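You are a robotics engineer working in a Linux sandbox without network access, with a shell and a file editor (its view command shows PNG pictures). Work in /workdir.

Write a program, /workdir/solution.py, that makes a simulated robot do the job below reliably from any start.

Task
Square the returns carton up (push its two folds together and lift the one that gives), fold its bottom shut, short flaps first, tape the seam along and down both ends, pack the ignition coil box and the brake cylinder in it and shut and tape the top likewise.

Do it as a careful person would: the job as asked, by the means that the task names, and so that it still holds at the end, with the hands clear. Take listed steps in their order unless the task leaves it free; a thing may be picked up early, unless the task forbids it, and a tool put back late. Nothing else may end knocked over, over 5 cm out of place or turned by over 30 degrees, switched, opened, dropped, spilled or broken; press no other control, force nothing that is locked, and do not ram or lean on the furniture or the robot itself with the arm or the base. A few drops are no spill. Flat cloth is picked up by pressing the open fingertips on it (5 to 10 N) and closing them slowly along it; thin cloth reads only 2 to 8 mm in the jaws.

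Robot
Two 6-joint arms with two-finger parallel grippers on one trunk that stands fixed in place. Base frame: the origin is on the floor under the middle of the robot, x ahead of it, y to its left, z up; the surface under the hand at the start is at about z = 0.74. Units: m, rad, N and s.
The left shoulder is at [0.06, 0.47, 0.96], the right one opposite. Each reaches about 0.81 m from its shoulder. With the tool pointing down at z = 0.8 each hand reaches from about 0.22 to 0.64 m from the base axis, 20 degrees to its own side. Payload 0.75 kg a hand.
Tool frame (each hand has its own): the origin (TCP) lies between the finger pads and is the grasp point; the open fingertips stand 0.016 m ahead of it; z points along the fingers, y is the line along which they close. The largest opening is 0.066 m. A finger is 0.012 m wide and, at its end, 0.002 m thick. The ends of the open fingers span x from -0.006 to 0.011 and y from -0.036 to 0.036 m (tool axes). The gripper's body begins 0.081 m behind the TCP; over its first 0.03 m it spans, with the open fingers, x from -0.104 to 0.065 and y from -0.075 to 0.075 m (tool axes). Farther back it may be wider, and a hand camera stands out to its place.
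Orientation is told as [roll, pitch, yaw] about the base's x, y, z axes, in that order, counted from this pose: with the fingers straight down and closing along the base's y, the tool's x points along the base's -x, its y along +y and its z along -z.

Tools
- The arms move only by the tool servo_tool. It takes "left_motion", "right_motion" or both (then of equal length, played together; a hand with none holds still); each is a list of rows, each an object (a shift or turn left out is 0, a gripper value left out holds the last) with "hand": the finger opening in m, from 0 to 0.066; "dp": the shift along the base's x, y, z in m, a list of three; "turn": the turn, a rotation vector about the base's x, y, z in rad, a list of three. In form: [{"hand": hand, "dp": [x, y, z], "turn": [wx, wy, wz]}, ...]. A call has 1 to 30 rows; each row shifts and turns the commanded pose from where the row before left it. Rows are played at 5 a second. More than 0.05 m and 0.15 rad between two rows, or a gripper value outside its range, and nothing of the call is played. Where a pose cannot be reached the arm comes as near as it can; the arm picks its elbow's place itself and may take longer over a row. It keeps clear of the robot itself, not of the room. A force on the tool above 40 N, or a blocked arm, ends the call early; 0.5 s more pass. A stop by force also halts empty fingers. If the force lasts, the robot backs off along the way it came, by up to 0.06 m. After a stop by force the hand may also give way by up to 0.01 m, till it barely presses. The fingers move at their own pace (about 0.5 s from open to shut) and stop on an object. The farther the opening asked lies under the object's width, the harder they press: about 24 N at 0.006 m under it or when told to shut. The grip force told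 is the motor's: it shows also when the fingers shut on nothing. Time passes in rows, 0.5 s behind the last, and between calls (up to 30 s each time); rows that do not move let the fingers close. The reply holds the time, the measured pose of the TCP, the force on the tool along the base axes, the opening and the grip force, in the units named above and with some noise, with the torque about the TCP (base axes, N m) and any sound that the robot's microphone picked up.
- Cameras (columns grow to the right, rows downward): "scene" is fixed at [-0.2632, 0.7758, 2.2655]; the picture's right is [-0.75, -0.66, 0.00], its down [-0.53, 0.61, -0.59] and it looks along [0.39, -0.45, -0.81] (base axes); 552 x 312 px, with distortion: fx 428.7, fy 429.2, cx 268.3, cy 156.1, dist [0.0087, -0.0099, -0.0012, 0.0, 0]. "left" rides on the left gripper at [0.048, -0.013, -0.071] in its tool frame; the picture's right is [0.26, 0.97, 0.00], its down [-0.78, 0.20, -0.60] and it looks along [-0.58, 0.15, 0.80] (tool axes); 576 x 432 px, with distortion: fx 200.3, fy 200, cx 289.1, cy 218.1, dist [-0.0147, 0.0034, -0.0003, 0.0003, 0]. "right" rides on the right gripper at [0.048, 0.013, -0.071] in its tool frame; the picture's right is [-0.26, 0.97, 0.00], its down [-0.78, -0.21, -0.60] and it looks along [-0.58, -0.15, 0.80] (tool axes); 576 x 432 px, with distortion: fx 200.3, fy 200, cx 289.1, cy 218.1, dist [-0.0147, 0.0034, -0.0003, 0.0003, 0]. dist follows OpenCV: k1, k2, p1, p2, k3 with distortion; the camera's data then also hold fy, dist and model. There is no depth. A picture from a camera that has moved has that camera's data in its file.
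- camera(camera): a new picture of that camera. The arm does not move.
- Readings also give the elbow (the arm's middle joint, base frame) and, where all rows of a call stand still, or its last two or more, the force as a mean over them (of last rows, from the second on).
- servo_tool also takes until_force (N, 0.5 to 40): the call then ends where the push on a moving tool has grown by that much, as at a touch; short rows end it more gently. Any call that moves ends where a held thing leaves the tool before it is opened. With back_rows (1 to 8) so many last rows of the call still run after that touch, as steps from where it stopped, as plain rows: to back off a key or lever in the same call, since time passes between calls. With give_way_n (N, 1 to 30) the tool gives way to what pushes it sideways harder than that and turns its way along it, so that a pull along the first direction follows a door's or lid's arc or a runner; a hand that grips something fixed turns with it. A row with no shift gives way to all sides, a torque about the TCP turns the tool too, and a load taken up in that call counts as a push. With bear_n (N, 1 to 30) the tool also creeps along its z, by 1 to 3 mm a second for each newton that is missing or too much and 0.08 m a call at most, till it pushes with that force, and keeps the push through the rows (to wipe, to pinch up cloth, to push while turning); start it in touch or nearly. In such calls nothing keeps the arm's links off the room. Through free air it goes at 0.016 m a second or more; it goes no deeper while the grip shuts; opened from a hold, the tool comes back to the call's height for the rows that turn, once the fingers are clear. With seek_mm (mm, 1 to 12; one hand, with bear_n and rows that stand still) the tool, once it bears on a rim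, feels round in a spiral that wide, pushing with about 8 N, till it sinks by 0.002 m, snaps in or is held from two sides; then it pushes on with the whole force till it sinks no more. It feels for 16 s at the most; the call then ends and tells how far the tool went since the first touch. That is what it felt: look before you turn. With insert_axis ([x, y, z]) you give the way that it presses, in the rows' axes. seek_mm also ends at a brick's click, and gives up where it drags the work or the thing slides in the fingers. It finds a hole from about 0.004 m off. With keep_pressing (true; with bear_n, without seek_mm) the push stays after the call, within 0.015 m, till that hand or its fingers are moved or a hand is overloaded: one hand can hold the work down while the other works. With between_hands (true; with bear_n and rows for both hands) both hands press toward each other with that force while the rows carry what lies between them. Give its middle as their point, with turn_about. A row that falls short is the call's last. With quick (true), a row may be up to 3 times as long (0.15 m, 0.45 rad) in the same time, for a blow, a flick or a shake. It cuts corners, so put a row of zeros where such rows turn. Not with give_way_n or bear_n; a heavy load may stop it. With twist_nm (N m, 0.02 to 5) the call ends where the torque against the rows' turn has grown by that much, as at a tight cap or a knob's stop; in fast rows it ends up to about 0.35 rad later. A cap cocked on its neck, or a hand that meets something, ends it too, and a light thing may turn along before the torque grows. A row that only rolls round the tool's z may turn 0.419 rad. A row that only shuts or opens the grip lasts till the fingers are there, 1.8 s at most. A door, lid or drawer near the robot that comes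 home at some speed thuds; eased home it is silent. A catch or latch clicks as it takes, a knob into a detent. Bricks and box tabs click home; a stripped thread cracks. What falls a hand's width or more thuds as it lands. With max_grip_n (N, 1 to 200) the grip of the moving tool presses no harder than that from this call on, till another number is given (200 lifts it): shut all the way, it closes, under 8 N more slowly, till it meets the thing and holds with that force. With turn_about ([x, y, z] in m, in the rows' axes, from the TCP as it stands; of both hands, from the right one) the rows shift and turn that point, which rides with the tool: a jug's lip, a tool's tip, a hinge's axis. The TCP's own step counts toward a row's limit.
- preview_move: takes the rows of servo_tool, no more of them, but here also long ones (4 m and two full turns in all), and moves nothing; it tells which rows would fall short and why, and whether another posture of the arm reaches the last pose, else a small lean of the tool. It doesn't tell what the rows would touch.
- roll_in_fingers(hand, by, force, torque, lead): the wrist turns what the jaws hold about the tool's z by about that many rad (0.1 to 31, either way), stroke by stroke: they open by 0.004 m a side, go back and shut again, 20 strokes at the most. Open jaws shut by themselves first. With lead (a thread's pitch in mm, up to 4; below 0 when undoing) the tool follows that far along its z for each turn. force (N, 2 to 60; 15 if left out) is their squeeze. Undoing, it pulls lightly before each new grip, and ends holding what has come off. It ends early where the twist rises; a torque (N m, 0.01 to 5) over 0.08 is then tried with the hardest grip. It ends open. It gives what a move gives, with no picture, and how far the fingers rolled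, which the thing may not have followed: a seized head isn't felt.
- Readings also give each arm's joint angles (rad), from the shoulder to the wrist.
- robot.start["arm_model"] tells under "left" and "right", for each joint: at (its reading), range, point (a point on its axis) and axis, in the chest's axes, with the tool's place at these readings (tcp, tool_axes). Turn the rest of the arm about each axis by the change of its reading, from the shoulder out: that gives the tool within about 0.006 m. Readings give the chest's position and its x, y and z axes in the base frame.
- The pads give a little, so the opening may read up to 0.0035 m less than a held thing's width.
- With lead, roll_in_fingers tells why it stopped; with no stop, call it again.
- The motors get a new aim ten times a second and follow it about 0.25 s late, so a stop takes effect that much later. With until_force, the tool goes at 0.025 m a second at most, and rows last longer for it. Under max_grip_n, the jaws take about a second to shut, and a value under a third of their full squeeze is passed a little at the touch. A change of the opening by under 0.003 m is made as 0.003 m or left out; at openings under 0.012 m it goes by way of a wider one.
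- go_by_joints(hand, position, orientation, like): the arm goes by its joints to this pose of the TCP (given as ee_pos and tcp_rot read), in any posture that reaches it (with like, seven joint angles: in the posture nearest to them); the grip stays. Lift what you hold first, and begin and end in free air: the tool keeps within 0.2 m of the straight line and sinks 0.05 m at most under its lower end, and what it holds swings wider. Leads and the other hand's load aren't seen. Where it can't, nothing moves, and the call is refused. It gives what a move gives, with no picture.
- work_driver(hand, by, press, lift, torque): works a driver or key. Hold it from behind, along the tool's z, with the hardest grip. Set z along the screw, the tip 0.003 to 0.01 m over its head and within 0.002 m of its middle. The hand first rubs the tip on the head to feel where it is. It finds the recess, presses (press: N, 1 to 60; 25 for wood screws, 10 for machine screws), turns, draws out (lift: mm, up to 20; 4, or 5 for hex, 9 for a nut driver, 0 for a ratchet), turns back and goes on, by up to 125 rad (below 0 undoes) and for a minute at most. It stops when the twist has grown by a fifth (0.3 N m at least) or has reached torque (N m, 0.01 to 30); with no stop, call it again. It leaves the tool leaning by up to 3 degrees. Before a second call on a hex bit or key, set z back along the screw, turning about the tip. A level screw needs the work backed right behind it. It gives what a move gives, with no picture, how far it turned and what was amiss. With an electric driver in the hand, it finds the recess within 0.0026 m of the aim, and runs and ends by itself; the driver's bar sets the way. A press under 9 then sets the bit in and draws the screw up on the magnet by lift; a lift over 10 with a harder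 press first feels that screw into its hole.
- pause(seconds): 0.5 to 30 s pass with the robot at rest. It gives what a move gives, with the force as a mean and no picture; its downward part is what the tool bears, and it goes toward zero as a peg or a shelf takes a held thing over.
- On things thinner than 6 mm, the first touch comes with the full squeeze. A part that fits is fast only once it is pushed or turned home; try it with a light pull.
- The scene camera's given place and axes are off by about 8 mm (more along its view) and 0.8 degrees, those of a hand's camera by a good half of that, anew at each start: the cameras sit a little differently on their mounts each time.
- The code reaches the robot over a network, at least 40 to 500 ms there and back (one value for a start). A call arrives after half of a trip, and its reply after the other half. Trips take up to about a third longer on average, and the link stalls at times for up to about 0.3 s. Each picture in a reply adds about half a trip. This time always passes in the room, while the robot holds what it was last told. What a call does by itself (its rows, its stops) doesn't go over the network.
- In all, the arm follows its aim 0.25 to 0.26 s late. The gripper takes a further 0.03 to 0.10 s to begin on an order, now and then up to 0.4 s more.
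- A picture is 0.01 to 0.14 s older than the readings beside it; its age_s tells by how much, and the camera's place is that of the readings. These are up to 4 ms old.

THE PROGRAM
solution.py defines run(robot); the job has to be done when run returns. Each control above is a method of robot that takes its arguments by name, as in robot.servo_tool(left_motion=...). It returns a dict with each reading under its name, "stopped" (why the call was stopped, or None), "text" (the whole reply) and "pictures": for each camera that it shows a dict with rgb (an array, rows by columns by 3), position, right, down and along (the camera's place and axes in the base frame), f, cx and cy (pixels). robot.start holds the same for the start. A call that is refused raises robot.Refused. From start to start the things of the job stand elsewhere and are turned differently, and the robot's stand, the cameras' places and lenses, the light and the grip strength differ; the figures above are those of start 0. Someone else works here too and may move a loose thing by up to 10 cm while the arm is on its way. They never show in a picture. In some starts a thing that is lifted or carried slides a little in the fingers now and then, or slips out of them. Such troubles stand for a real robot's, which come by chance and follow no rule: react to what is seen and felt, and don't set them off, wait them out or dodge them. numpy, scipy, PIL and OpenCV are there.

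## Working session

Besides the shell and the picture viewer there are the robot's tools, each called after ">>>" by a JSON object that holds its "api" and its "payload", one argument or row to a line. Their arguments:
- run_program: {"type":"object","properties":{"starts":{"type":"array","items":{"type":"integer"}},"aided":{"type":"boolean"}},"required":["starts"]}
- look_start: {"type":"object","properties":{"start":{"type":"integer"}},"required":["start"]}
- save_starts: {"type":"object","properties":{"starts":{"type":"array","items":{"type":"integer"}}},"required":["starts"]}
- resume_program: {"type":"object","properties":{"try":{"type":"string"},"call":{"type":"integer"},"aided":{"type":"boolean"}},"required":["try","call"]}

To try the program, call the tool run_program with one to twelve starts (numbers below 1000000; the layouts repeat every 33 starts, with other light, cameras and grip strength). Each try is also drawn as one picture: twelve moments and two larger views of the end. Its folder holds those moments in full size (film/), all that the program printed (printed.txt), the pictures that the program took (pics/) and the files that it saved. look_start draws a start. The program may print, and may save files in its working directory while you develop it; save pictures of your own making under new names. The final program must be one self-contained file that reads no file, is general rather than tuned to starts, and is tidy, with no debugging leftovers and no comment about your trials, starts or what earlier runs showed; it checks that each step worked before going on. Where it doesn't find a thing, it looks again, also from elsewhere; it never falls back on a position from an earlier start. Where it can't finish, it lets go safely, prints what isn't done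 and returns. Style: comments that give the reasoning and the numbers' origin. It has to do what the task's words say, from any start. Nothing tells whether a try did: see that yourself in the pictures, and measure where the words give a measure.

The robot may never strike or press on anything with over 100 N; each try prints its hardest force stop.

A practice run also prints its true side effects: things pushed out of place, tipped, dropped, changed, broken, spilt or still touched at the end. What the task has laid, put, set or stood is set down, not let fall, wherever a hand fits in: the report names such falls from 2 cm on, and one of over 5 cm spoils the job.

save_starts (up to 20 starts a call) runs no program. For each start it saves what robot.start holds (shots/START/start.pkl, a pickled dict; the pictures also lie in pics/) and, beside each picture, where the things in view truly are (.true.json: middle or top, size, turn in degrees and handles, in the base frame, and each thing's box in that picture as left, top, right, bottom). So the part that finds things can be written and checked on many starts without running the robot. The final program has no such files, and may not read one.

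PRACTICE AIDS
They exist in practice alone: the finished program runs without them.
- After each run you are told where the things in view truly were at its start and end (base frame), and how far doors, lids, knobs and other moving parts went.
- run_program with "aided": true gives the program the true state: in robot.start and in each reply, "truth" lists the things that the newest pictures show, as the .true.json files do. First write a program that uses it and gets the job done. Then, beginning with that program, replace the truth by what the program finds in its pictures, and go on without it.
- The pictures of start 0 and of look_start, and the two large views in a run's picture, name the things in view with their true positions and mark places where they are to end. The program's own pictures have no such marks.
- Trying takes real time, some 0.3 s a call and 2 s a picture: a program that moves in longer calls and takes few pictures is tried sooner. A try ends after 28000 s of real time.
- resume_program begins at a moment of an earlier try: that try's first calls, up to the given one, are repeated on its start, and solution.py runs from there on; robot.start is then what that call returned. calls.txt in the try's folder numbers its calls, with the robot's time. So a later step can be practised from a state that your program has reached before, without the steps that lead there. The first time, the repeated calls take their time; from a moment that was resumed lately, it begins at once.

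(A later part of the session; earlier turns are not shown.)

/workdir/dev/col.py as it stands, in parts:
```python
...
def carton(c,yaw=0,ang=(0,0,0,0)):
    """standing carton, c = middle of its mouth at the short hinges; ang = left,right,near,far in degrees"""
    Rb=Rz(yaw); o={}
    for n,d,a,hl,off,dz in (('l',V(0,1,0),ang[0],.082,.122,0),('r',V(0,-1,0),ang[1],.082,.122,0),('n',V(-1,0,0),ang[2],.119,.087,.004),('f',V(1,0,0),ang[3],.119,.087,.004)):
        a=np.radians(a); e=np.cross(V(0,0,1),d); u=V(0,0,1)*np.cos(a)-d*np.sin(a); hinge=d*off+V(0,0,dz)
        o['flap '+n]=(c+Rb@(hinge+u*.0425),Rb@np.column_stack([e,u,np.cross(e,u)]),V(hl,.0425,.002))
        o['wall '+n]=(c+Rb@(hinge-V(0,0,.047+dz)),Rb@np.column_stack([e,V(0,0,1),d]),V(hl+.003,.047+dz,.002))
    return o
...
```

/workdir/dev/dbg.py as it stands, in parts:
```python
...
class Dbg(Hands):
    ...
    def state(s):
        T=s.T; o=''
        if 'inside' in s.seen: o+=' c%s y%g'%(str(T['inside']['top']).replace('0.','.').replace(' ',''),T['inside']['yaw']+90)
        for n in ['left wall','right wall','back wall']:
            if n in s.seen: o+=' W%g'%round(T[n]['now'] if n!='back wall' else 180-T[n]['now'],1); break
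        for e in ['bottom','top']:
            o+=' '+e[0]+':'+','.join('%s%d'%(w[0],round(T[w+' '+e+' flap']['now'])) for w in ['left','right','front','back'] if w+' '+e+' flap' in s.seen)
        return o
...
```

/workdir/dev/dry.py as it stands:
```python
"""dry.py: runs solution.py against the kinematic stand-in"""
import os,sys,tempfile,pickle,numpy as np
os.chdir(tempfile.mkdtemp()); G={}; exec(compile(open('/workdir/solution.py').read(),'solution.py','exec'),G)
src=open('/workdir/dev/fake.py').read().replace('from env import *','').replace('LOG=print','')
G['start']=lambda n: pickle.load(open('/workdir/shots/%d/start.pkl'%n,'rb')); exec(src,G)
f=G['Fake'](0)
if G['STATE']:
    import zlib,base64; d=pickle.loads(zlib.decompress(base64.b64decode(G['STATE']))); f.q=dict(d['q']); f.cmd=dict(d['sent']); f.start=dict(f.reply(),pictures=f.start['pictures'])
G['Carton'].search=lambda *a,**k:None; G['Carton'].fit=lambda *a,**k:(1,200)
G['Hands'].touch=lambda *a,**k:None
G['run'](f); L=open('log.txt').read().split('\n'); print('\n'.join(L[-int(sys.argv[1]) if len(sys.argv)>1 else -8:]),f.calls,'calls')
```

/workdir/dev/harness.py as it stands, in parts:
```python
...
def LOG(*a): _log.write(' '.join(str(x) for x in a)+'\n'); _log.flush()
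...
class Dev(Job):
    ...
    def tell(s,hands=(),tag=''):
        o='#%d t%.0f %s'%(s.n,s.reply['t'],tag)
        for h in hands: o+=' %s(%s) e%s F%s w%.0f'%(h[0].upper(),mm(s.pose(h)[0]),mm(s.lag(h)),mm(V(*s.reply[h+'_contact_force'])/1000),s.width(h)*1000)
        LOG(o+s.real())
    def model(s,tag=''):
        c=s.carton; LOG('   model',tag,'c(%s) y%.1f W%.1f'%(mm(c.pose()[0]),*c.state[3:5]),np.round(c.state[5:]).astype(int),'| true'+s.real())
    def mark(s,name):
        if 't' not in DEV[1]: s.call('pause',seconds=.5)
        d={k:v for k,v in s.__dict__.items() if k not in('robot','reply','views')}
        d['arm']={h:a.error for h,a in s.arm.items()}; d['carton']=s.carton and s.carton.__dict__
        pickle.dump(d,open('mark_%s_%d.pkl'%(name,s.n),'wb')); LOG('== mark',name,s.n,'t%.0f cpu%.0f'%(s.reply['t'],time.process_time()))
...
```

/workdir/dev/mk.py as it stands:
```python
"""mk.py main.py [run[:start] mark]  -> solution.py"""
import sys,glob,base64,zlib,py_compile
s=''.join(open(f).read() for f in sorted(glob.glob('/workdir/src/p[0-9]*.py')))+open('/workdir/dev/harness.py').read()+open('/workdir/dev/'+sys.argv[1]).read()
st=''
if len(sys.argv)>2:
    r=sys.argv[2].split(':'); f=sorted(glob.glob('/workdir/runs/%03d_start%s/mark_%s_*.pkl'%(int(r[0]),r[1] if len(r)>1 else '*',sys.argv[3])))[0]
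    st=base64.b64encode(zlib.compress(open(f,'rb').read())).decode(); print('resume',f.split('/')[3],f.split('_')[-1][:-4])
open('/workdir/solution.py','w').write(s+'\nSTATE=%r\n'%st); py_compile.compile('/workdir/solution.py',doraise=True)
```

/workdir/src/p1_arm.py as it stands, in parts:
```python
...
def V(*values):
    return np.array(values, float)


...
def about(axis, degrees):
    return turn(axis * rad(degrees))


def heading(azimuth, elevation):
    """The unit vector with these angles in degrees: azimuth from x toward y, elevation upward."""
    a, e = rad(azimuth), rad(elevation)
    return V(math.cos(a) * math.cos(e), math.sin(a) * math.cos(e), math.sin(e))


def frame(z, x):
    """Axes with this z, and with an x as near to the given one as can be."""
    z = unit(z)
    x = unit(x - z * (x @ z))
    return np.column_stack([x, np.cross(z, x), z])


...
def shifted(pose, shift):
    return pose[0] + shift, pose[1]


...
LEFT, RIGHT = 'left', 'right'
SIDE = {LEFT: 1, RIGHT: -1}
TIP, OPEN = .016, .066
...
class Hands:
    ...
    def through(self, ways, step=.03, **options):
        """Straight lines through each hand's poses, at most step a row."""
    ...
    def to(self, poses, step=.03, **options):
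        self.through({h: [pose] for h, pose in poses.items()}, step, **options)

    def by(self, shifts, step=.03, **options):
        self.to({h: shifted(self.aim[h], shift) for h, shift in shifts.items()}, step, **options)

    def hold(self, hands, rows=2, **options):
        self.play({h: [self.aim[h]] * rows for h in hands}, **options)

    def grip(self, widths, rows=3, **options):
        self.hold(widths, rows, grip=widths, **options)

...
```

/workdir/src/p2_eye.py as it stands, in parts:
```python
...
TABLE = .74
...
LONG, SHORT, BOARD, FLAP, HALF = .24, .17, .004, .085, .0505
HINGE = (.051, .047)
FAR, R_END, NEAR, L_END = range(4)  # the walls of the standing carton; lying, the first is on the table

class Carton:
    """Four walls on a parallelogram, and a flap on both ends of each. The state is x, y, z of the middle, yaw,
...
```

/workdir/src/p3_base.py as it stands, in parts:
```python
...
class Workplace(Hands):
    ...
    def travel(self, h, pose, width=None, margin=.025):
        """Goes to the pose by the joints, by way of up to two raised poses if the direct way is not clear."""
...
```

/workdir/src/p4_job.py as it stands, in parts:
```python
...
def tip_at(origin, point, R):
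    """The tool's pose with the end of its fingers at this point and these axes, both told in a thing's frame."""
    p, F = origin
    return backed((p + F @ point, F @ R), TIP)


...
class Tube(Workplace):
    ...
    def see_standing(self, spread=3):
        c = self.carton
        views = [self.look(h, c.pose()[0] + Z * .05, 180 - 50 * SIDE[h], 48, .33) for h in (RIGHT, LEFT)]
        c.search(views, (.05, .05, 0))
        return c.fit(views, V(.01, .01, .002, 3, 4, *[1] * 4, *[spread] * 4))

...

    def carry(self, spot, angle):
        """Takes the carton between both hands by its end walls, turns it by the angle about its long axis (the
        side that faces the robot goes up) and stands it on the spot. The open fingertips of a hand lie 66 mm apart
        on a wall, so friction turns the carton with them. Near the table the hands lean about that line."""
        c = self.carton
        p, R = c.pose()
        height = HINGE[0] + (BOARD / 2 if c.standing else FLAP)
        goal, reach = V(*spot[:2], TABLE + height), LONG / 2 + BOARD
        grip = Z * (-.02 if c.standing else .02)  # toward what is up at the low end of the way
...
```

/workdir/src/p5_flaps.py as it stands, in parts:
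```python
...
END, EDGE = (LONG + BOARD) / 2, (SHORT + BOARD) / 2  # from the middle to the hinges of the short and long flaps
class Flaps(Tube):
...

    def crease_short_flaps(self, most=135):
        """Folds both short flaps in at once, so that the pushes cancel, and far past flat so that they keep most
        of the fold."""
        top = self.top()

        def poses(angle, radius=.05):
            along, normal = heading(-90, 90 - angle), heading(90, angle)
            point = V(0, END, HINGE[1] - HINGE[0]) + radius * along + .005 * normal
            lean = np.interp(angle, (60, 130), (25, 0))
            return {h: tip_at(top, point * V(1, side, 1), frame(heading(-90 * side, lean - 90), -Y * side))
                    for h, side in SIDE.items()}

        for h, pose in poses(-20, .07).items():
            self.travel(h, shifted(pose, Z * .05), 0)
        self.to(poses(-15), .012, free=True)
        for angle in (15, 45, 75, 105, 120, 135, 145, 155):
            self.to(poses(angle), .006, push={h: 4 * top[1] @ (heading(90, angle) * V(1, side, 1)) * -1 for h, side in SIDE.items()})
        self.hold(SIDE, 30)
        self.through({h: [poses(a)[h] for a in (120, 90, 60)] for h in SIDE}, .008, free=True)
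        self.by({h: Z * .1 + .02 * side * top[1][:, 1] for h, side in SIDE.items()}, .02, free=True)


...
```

```bash
cd /workdir; python3 - <<'E'
p='src/p4_job.py'; s=open(p).read()
s=s[:s.index("    def carry(")]+'''    def carry(self, spot, angle=0):
        """Takes the carton between both hands by its end walls, turns it by the angle about its long axis (at 90
        the side that faces the robot goes up) and stands it on the spot. The open fingertips of a hand lie 66 mm
        apart on a wall, so friction turns the carton with them. Near the table the hands lean about that line,
        by less than the 15 degrees up to which the fingertips grip."""
        c = self.carton
        p, R = c.pose()
        flip = abs(angle) == 180
        new = Carton(*spot, True, c.state[4], *((c.state[9:], c.state[5:9]) if flip else (c.state[5:9], c.state[9:])))
        if angle == 90:
            new.state[5:] = np.roll(new.state[5:], 4)
        goal, up = new.pose()[0], -Z if flip else Z  # what is up at the low end of the way

        def hands(middle, yaw, turned, lean=0, out=0.):
            origin = middle, about(Z, yaw) @ about(Y, turned)
            return {h: tip_at(origin, .022 * up + Y * side * (LONG / 2 + BOARD + out),
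                              about(X, side * lean) @ frame(-Y * side, -up)) for h, side in SIDE.items()}

        def squeeze(yaw):
            return {h: -9 * side * heading(yaw + 90, 0) for h, side in SIDE.items()}

        yaw, high = c.state[3], TABLE + .2 if angle else p[2] + .006
        lean = (12, 12) if not angle else (12, -12) if flip else (12, 0)
        for h, pose in hands(p + Z * .01, yaw, 0, lean[0], .04).items():
            self.travel(h, pose, OPEN)
        self.to(hands(p - Z * .005, yaw, 0, lean[0], .008), .01, free=True)
        self.to(hands(p, yaw, 0, lean[0]), .002, push=squeeze(yaw))
        self.to(hands(V(*p[:2], high), yaw, 0, 0 if angle else 12), .012)
        for share in np.linspace(0, 1, 4)[1:]:
            now = yaw + share * (spot[2] - yaw)
            self.to(hands(V(*(p + share * (goal - p))[:2], high), now, share * angle, 0 if angle else 12), .015,
                    push=squeeze(now))
        self.to(hands(goal + Z * (.015 if angle else .005), spot[2], angle, lean[1]), .01)
        self.to(hands(goal - Z * .004, spot[2], angle, lean[1]), .003)
        self.to(hands(goal, spot[2], angle, lean[1], .01), .003, free=True)
        self.to(hands(goal + Z * .02, spot[2], angle, lean[1], .05), .015, free=True)
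        self.carton = new
'''
s=s.replace("        if angle == 90:\n            new.state[5:] = np.roll(new.state[5:], 4)\n","")
open(p,'w').write(s)
p='src/p5_flaps.py'; s=open(p).read()
s=s[:s.index("    def crease_short_flaps")]+'''    def fold_pair(self, poses, normal, angles, forces):
        """Folds two flaps at once, so that the pushes cancel. poses(angle, radius) are the hands' on the flaps. A
        crease keeps 0.6 of its angle once it has been held for some seconds."""
        for h, pose in poses(-20, .08).items():
            self.travel(h, shifted(pose, Z * .05), 0)
        self.to(poses(-15), .012, free=True)
        for angle, force in zip(angles, forces):
            self.to(poses(angle), .006, push={h: -force * normal(h, angle) for h in SIDE})
        self.hold(SIDE, 30)
        self.through({h: [poses(a)[h] for a in np.linspace(angles[-1], .4 * angles[-1], 4)] for h in SIDE}, .008, free=True)
        self.by({h: Z * .1 + .02 * side * self.top()[1][:, 1] for h, side in SIDE.items()}, .02, free=True)

    def fold_short_flaps(self):
        """Folded to 154 degrees, which upright fingers just allow, they stay flat by themselves."""
        top = self.top()

        def poses(angle, radius=.05):
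            point = V(0, END, HINGE[1] - HINGE[0]) + radius * heading(-90, 90 - angle) + .005 * heading(90, angle)
            lean = np.interp(angle, (60, 130), (25, 0))
            return {h: tip_at(top, point * V(1, side, 1), frame(heading(-90 * side, lean - 90), -Y * side))
                    for h, side in SIDE.items()}

        self.fold_pair(poses, lambda h, angle: top[1] @ heading(90 * SIDE[h], angle),
                       (15, 45, 75, 105, 130, 145, 156), (6, 7, 7, 6, 5, 4, 4))
        self.carton.state[[9 + R_END, 9 + L_END]] = 92

    def fold_long_flaps(self):
        """The left hand takes the near flap and the right hand the far one, each leaning to its own side."""
        top = self.top()

        def poses(angle, radius=.068):
            point = V(-EDGE, .012, 0) + radius * heading(0, 90 - angle) + .005 * heading(180, angle)
            return {h: tip_at(top, point * V(side, side, 1), frame(heading(-90 * side, -48), Z))
                    for h, side in SIDE.items()}

        self.fold_pair(poses, lambda h, angle: top[1] @ heading(90 + 90 * SIDE[h], angle),
                       (10, 30, 50, 70, 90), (6, 7, 7, 7, 7))
        self.carton.state[[9 + FAR, 9 + NEAR]] = 54

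    def hold_flaps(self):
        """The left hand's open fingers come down on both long flaps and press them flat."""
        top = self.top()

        def pose(height):
            return tip_at(top, V(0, .04, height), frame(heading(-90, -55), Z))

        self.travel(LEFT, pose(.09), OPEN)
        self.to({LEFT: pose(.055)}, .01, free=True)
        self.to({LEFT: pose(.006)}, .005, push={LEFT: -14 * Z})


class Job(Flaps):
    pass
'''
open(p,'w').write(s)
p='src/p2_eye.py'; s=open(p).read()
s=s.replace("FAR, R_END, NEAR, L_END = range(4)  # the walls of the standing carton; lying, the first is on the table","FAR, R_END, NEAR, L_END = range(4)  # the walls of the standing carton; lying, the first is on the table")
open(p,'w').write(s)
E
cat > dev/m4.py <<'E'
def main(s):
    s.fold_short_flaps(); s.tell()
    s.carry((.33,-.18,5)); s.tell()
    LOG(s.see_standing(6)); s.model(); s.mark('short'); s.loud=True
    s.fold_long_flaps(); s.loud=False
    LOG(s.see_standing(10)); s.model(); s.mark('long'); s.loud=True
    s.hold_flaps()
E
cd dev; python3 mk.py m4.py 74:0 up; python3 dry.py 5
```

```text
resume 074_start0 135
== mark long 182 t136 cpu2
#183 t141  L(329,-134,1019) e3,-3,-11 F0,0,0 w66 b: t:
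#184 t142  L(325,-129,1009) e0,2,14 F0,0,0 w66 b: t:
#185 t144  L(322,-123,896) e-4,8,-50 F0,0,0 w66 b: t:
 51 calls
```

```bash
cd /workdir; ls src dev
```

```text
dev:
a.py
b.sh
bot.py
c.py
cal.pkl
col.py
crop.py
dbg.py
dry.py
env.py
eye.py
fake.py
gunlib.py
harness.py
kin.py
l.sh
lib.py
m1.py
m2.py
m3.py
m4.py
mk.py
mo.py
mont.py
pics.py
show.sh
sq0.py
t1.py
t10.py
t11.py
t12.py
t13.py
t14.py
t15.py
t16.py
t17.py
t18.py
t19.py
t2.py
t20.py
t21.py
t22.py
t23.py
t24.py
t25.py
t26.py
t27.py
t28.py
t29.py
t3.py
t30.py
t31.py
t32.py
t33.py
t4.py
t5.py
t6.py
t7.py
t8.py
t9.py
up.py
vis.py

src:
p1_arm.py
p2_eye.py
p3_base.py
p4_job.py
p5_flaps.py
```

```bash
cd /workdir; cat src/p1_arm.py
```

```text
import itertools
import math
import re

import cv2
import numpy as np
from scipy.ndimage import map_coordinates
from scipy.optimize import least_squares
from scipy.spatial.transform import Rotation

# ---------------------------------------------------------------------------------------------- geometry

rad, norm = np.radians, np.linalg.norm


def V(*values):
    return np.array(values, float)


X, Y, Z = np.eye(3)
DOWN = np.diag([-1., 1, -1])  # the tool's axes at roll = pitch = yaw = 0


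def unit(v):
    return v / norm(v)


def turn(w):
    return cv2.Rodrigues(np.array(w, float))[0]


def turn_between(A, B):
    return Rotation.from_matrix(B @ A.T).as_rotvec()


def about(axis, degrees):
    return turn(axis * rad(degrees))


def heading(azimuth, elevation):
    """The unit vector with these angles in degrees: azimuth from x toward y, elevation upward."""
    a, e = rad(azimuth), rad(elevation)
    return V(math.cos(a) * math.cos(e), math.sin(a) * math.cos(e), math.sin(e))


def frame(z, x):
    """Axes with this z, and with an x as near to the given one as can be."""
    z = unit(z)
    x = unit(x - z * (x @ z))
    return np.column_stack([x, np.cross(z, x), z])


def between(a, b, share):
    """A pose is a pair (place, axes)."""
    return a[0] + (b[0] - a[0]) * share, turn(turn_between(a[1], b[1]) * share) @ a[1]


def shifted(pose, shift):
    return pose[0] + shift, pose[1]


def backed(pose, distance):
    return shifted(pose, -distance * pose[1][:, 2])


def steps_needed(a, b, shift, angle):
    return int(max(norm(b[0] - a[0]) / shift, norm(turn_between(a[1], b[1])) / angle)) + 1


def stack(rows):
    return tuple(np.array(column) for column in zip(*rows))


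def box_distance(points, boxes):
    """From each point to each box. Boxes are (middles, axes, half sizes)."""
    middle, axes, half = boxes
    out = abs(np.einsum('nbi,bij->nbj', points[:, None] - middle, axes)) - half
    return norm(np.maximum(out, 0), axis=2) + np.minimum(out.max(2), 0)


class Trouble(Exception):
    """A step did not work; the text says what is not done."""


# ---------------------------------------------------------------------------------------------- one arm

LEFT, RIGHT = 'left', 'right'
SIDE = {LEFT: 1, RIGHT: -1}
TIP, OPEN = .016, .066
# Link lengths and joint ranges as in robot.start['arm_model']. The third of the seven readings never moves.
UPPER, UPPER_BEND, FORE, HAND = math.hypot(.3, .05955), math.atan2(.05955, .3), .3, .1999
Q_MIN, Q_MAX = V(-3.054, -1.815, .035, -3.054, -1.832, -3.054), V(3.054, 1.221, 3.106, 3.054, 2.199, 3.054)


class Arm:
    """Kinematics. 'Told' poses are what the motors say; true ones include the errors found by calibrate()."""

    # How large the errors may be: joint zeros, shoulder shift and tilt, camera shift and turn on its mount.
    SPREAD = V(.012, .012, .012, .04, .02, .05, *[.004] * 3, *[.005] * 3, *[.005] * 3, *[.007] * 3)

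    STIFFNESS = V(140, 280, 280, 110, 130, 50)  # N m a rad, from the forces read at known lags

    def __init__(self, hand):
        self.side = SIDE[hand]
        self.shoulder = V(.06, .47 * self.side, .96)
        self.error = np.zeros(18)

    def links(self, q):
        """The told TCP, tool axes, elbow and wrist."""
        m = -self.side
        base = turn(Z * m * q[0])
        elbow = self.shoulder + base @ V(math.sin(q[1] + UPPER_BEND), 0, math.cos(q[1] + UPPER_BEND)) * UPPER
        fore = base @ turn(Y * (q[1] + q[2]))
        wrist = elbow + fore[:, 2] * FORE
        R = fore @ turn(Z * m * q[3]) @ turn(Y * q[4]) @ turn(Z * m * q[5])
        return wrist + R[:, 2] * HAND, R, elbow, wrist

    def told(self, q):
        return self.links(q)[:2]

    def true(self, q, error=None):
        e = self.error if error is None else error
        p, R = self.told(q + e[:6])
        tilt = turn(e[9:12])
        return self.shoulder + e[6:9] + tilt @ (p - self.shoulder), tilt @ R

    def camera(self, q, mount, error=None):
        e = self.error if error is None else error
        p, R = self.true(q, e)
        return p + R @ (mount[0] + e[12:15]), R @ turn(e[15:18]) @ mount[1]

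    def joints(self, pose):
        """The readings that put the tool truly at this pose, or None. The wrist always stays bent the way it
        starts, as the servo cannot pass through a straight wrist."""
        m, back = -self.side, turn(-self.error[9:12])
        R = back @ pose[1]
        w = back @ (pose[0] - self.shoulder - self.error[6:9]) - R[:, 2] * HAND
        d = norm(w)
        if not .1 < d < UPPER + FORE - .002:
            return None
        swing, slope = math.atan2(w[1], w[0]), math.atan2(math.hypot(w[0], w[1]), w[2])
        upper = slope - math.acos((UPPER ** 2 + d ** 2 - FORE ** 2) / (2 * UPPER * d))
        fore = slope + math.acos((FORE ** 2 + d ** 2 - UPPER ** 2) / (2 * FORE * d))
        W = (turn(Z * swing) @ turn(Y * fore)).T @ R
        q = V(m * swing, upper - UPPER_BEND, fore - upper + UPPER_BEND, m * math.atan2(W[1, 2], W[0, 2]),
              math.acos(np.clip(W[2, 2], -1, 1)), m * math.atan2(W[2, 1], -W[2, 0])) - self.error[:6]
        return q if (q > Q_MIN + .02).all() and (q < Q_MAX - .02).all() and q[2] > .4 and q[4] > .08 else None

    def give(self, q):
        """How far each joint sags below its command and how far friction lets it trail (rad). Both grow with
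        the weight's lever; the factors are a fit of readings against commands in free air."""
        p, _, elbow, wrist = self.links(q)
        outward = heading(np.degrees(-self.side * q[0]), 0)
        e, w, t = ((point - self.shoulder) @ outward for point in (elbow, wrist, p))
        lever = .8 * e + 1.2 * w + .4 * t
        sag = V(0, .0223 * lever, .0168 * (w - e + .4 * (t - e)), 0, .0075 * (t - w), 0)
        return sag, V(.0028, .003 + .0127 * abs(lever), .0071, .0023, .0033, 0)

    def yielding(self, q, force, point):
        """How far the joints' springs bend when the tool pushes with this force at this point of its own."""
        def place(q):
            p, R = self.told(q)
            return p + R @ point
        return (np.array([place(q + 1e-4 * d) for d in np.eye(6)]) - place(q)) @ force / 1e-4 / self.STIFFNESS

    def balls(self, q, width):
        """Balls (middles, radii) that fill the gripper and the forearm."""
        p, R = self.true(q)
        _, _, elbow, wrist = self.links(q + self.error[:6])
        rows = [(0, s * (width / 2 + y), z, r) for s in (1, -1)
                for y, z, r in ((0, .010, .006), (.003, -.004, .011), (.007, -.024, .018), (.01, -.055, .027))]
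        rows += [(0, y, -.096, .022) for y in (-.056, -.02, .02, .056)] + [(0, 0, z, .04) for z in (-.13, -.17, -.21)]
        rows += [(-.045, 0, -.122, .034), (-.075, 0, -.122, .034), (.048, -.013 * self.side, -.09, .022)]
        rows = np.array(rows)
        fore = np.linspace(wrist, elbow, 7)[1:]
        return np.vstack([p + rows[:, :3] @ R.T, fore]), np.r_[rows[:, 3], [.045] * 6]


# ---------------------------------------------------------------------------------------------- both arms

class Hands:
    """Moves the tools along true poses. The servo takes steps from its last command, so that command is kept
    here (sent), beside the pose that is wanted (aim). The joints are springs: the lag of the tool behind its
    aim tells how hard it presses, about 1.2 N a mm downward and 0.6 N a mm sideways."""

    def __init__(self, robot):
        self.robot, self.reply = robot, robot.start
        self.arm = {h: Arm(h) for h in SIDE}
        self.q, self.lead, self.sent, self.aim, self.push, self.heard = {}, {}, {}, {}, {}, ''
        self.holding = set()  # the hands that are meant to have something between their fingers
        self.nose = {h: Z * TIP for h in SIDE}  # the point that pushes, in the tool's axes
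        for h in SIDE:
            self.take_over(h)

    def joints(self, h):
        return np.delete(self.reply[h + '_joint angles'], 2)

    def pose(self, h):
        return self.arm[h].true(self.joints(h))

    def width(self, h):
        return self.reply[h + '_width']

    def lag(self, h):
        return self.pose(h)[0] - self.aim[h][0]

    def take_over(self, h, stopped=False):
        """Goes on from where the arm is. A stop sets the command there too; else it lies above by the sag."""
        arm, q = self.arm[h], self.joints(h)
        self.q[h], self.aim[h], self.lead[h], self.push[h] = q, self.pose(h), np.zeros(6), np.zeros(3)
        self.sent[h] = arm.told(q if stopped else q - arm.give(q)[0])

    def call(self, tool, **arguments):
        reply = getattr(self.robot, tool)(**arguments)
        if tool != 'camera':  # a picture comes without readings
            self.reply, self.heard = reply, self.heard + reply['text']
        return reply

    def commands(self, h, path, push):
        """For each pose the command that gets the tool there against sag and friction, while its push goes
        evenly over into the given one."""
        arm, q, lead, out = self.arm[h], self.q[h], self.lead[h], []
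        for pose, force in zip(path, np.linspace(self.push[h], push, len(path) + 1)[1:]):
            new = arm.joints(pose)
            if new is None or abs(new - q).max() > 1.2:
                raise Trouble(f'the {h} hand cannot reach {np.round(pose[0], 2)}')
            sag, friction = arm.give(new)
            q, lead = new, np.clip(lead + 6 * (new - q), -friction, friction)
            bend = arm.yielding(q, force, self.nose[h]) if force.any() else 0
            out.append((arm.told(q + lead - sag + bend), q, lead, pose, force))
        return out

    def send(self, commands, grip, options):
        """Sends the commands as rows within the servo's limits. The servo also stops where it thinks that a held
        thing has left the fingers; if they only brushed something, both hands take up their commands again."""
        rows, before = [dict(self.sent)], dict(self.sent)
        for i in range(len(next(iter(commands.values())))):
            last = rows[-1]
            n = max(steps_needed(last[h], commands[h][i], .048, .145) for h in commands)
            rows += [{h: between(last[h], commands[h][i], (k + 1) / n) for h in commands} for k in range(n)]
        for first in range(1, len(rows), 30):
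            motions = {h + '_motion': [] for h in commands}
            for row, h in itertools.product(rows[first:first + 30], commands):
                motions[h + '_motion'].append({'dp': (row[h][0] - self.sent[h][0]).tolist(),
                                               'turn': turn_between(self.sent[h][1], row[h][1]).tolist()})
                self.sent[h] = row[h]
            for h in grip if first == 1 else ():
                motions[h + '_motion'][0]['hand'] = float(grip[h])
            reply = self.call('servo_tool', **motions, **options)
            if reply['stopped'] or 'as far as the arm can' in reply['text']:
                kept = dict(self.aim), dict(self.push)
                for h in SIDE if reply['stopped'] else commands:
                    self.take_over(h, bool(reply['stopped']))
                left = re.search(r'row (\d+) \((\w+) hand\): the held thing left', reply['stopped'] or '')
                if not left or left[2] in self.holding:
                    raise Trouble(f"a move was cut short ({reply['stopped'] or 'out of reach'})")
                self.aim, self.push = kept
                rest = rows[min(first + int(left[1]) - 1, len(rows) - 1):]
                return self.send({h: [row.get(h, before[h]) for row in rest] for h in SIDE}, {}, options)

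    def play(self, paths, grip=None, push=None, free=False, **options):
        """Plays the hands' paths in step. free says that they end touching nothing, so that what lag is left
        can be taken out of the next command."""
        count = max(map(len, paths.values()))
        push = {h: np.zeros(3) if free else self.push[h] for h in paths} | (push or {})
        plans = {h: self.commands(h, path + path[-1:] * (count - len(path)), push[h]) for h, path in paths.items()}
        self.send({h: [entry[0] for entry in plan] for h, plan in plans.items()}, grip or {}, options)
        for h, plan in plans.items():
            _, self.q[h], self.lead[h], self.aim[h], self.push[h] = plan[-1]
        for h in paths if free else ():
            off = turn_between(self.aim[h][1], self.pose(h)[1])
            self.sent[h] = self.sent[h][0] + .7 * self.lag(h), turn(.7 * off) @ self.sent[h][1]

    def through(self, ways, step=.03, **options):
        """Straight lines through each hand's poses, at most step a row."""
        paths = {h: [self.aim[h]] for h in ways}
        for i in range(max(map(len, ways.values()))):
            ends = {h: (paths[h][-1], way[min(i, len(way) - 1)]) for h, way in ways.items()}
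            n = max(steps_needed(a, b, step, min(.12, 8 * step)) for a, b in ends.values())
            for h, (a, b) in ends.items():
                paths[h] += [between(a, b, (k + 1) / n) for k in range(n)]
        self.play({h: path[1:] for h, path in paths.items()}, **options)

    def to(self, poses, step=.03, **options):
        self.through({h: [pose] for h, pose in poses.items()}, step, **options)

    def by(self, shifts, step=.03, **options):
        self.to({h: shifted(self.aim[h], shift) for h, shift in shifts.items()}, step, **options)

    def hold(self, hands, rows=2, **options):
        self.play({h: [self.aim[h]] * rows for h in hands}, **options)

    def grip(self, widths, rows=3, **options):
        self.hold(widths, rows, grip=widths, **options)

    def press(self, push, rows=4):
        self.hold(push, rows, push=push)

    def touch(self, hands, direction=-Z, reach=.015):
        """Goes on in short steps till each tool stays behind, and makes that place its aim."""
        free = {h: self.lag(h) @ direction for h in hands}
        for _ in range(round(reach / .0025)):
            self.by({h: .0025 * direction for h in free})
            for h in [h for h in free if self.lag(h) @ direction < free[h] - .003]:
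                self.aim[h] = shifted(self.aim[h], direction * (self.lag(h) @ direction))
                self.q[h] = self.arm[h].joints(self.aim[h])
                del free[h]
            if not free:
                return
        raise Trouble('a hand met nothing where it should have touched')

    def settle(self, hands, within=.001):
        """Takes out what lag friction has left in free air."""
        for _ in range(4):
            if max(norm(self.lag(h)) for h in hands) > within:
                self.hold(hands, 1, free=True)

    def sweep(self, h, start, end):
        """Joint angles evenly from start to end, close enough for one row each."""
        n = 1 + int(abs(end - start).max() / .13)
        while True:
            qs = np.linspace(start, end, n + 1)
            poses = [self.arm[h].told(q) for q in qs]
            if all(steps_needed(a, b, .04, .135) == 1 for a, b in zip(poses, poses[1:])):
                return list(qs[1:])
            n += 1 + n // 5
```

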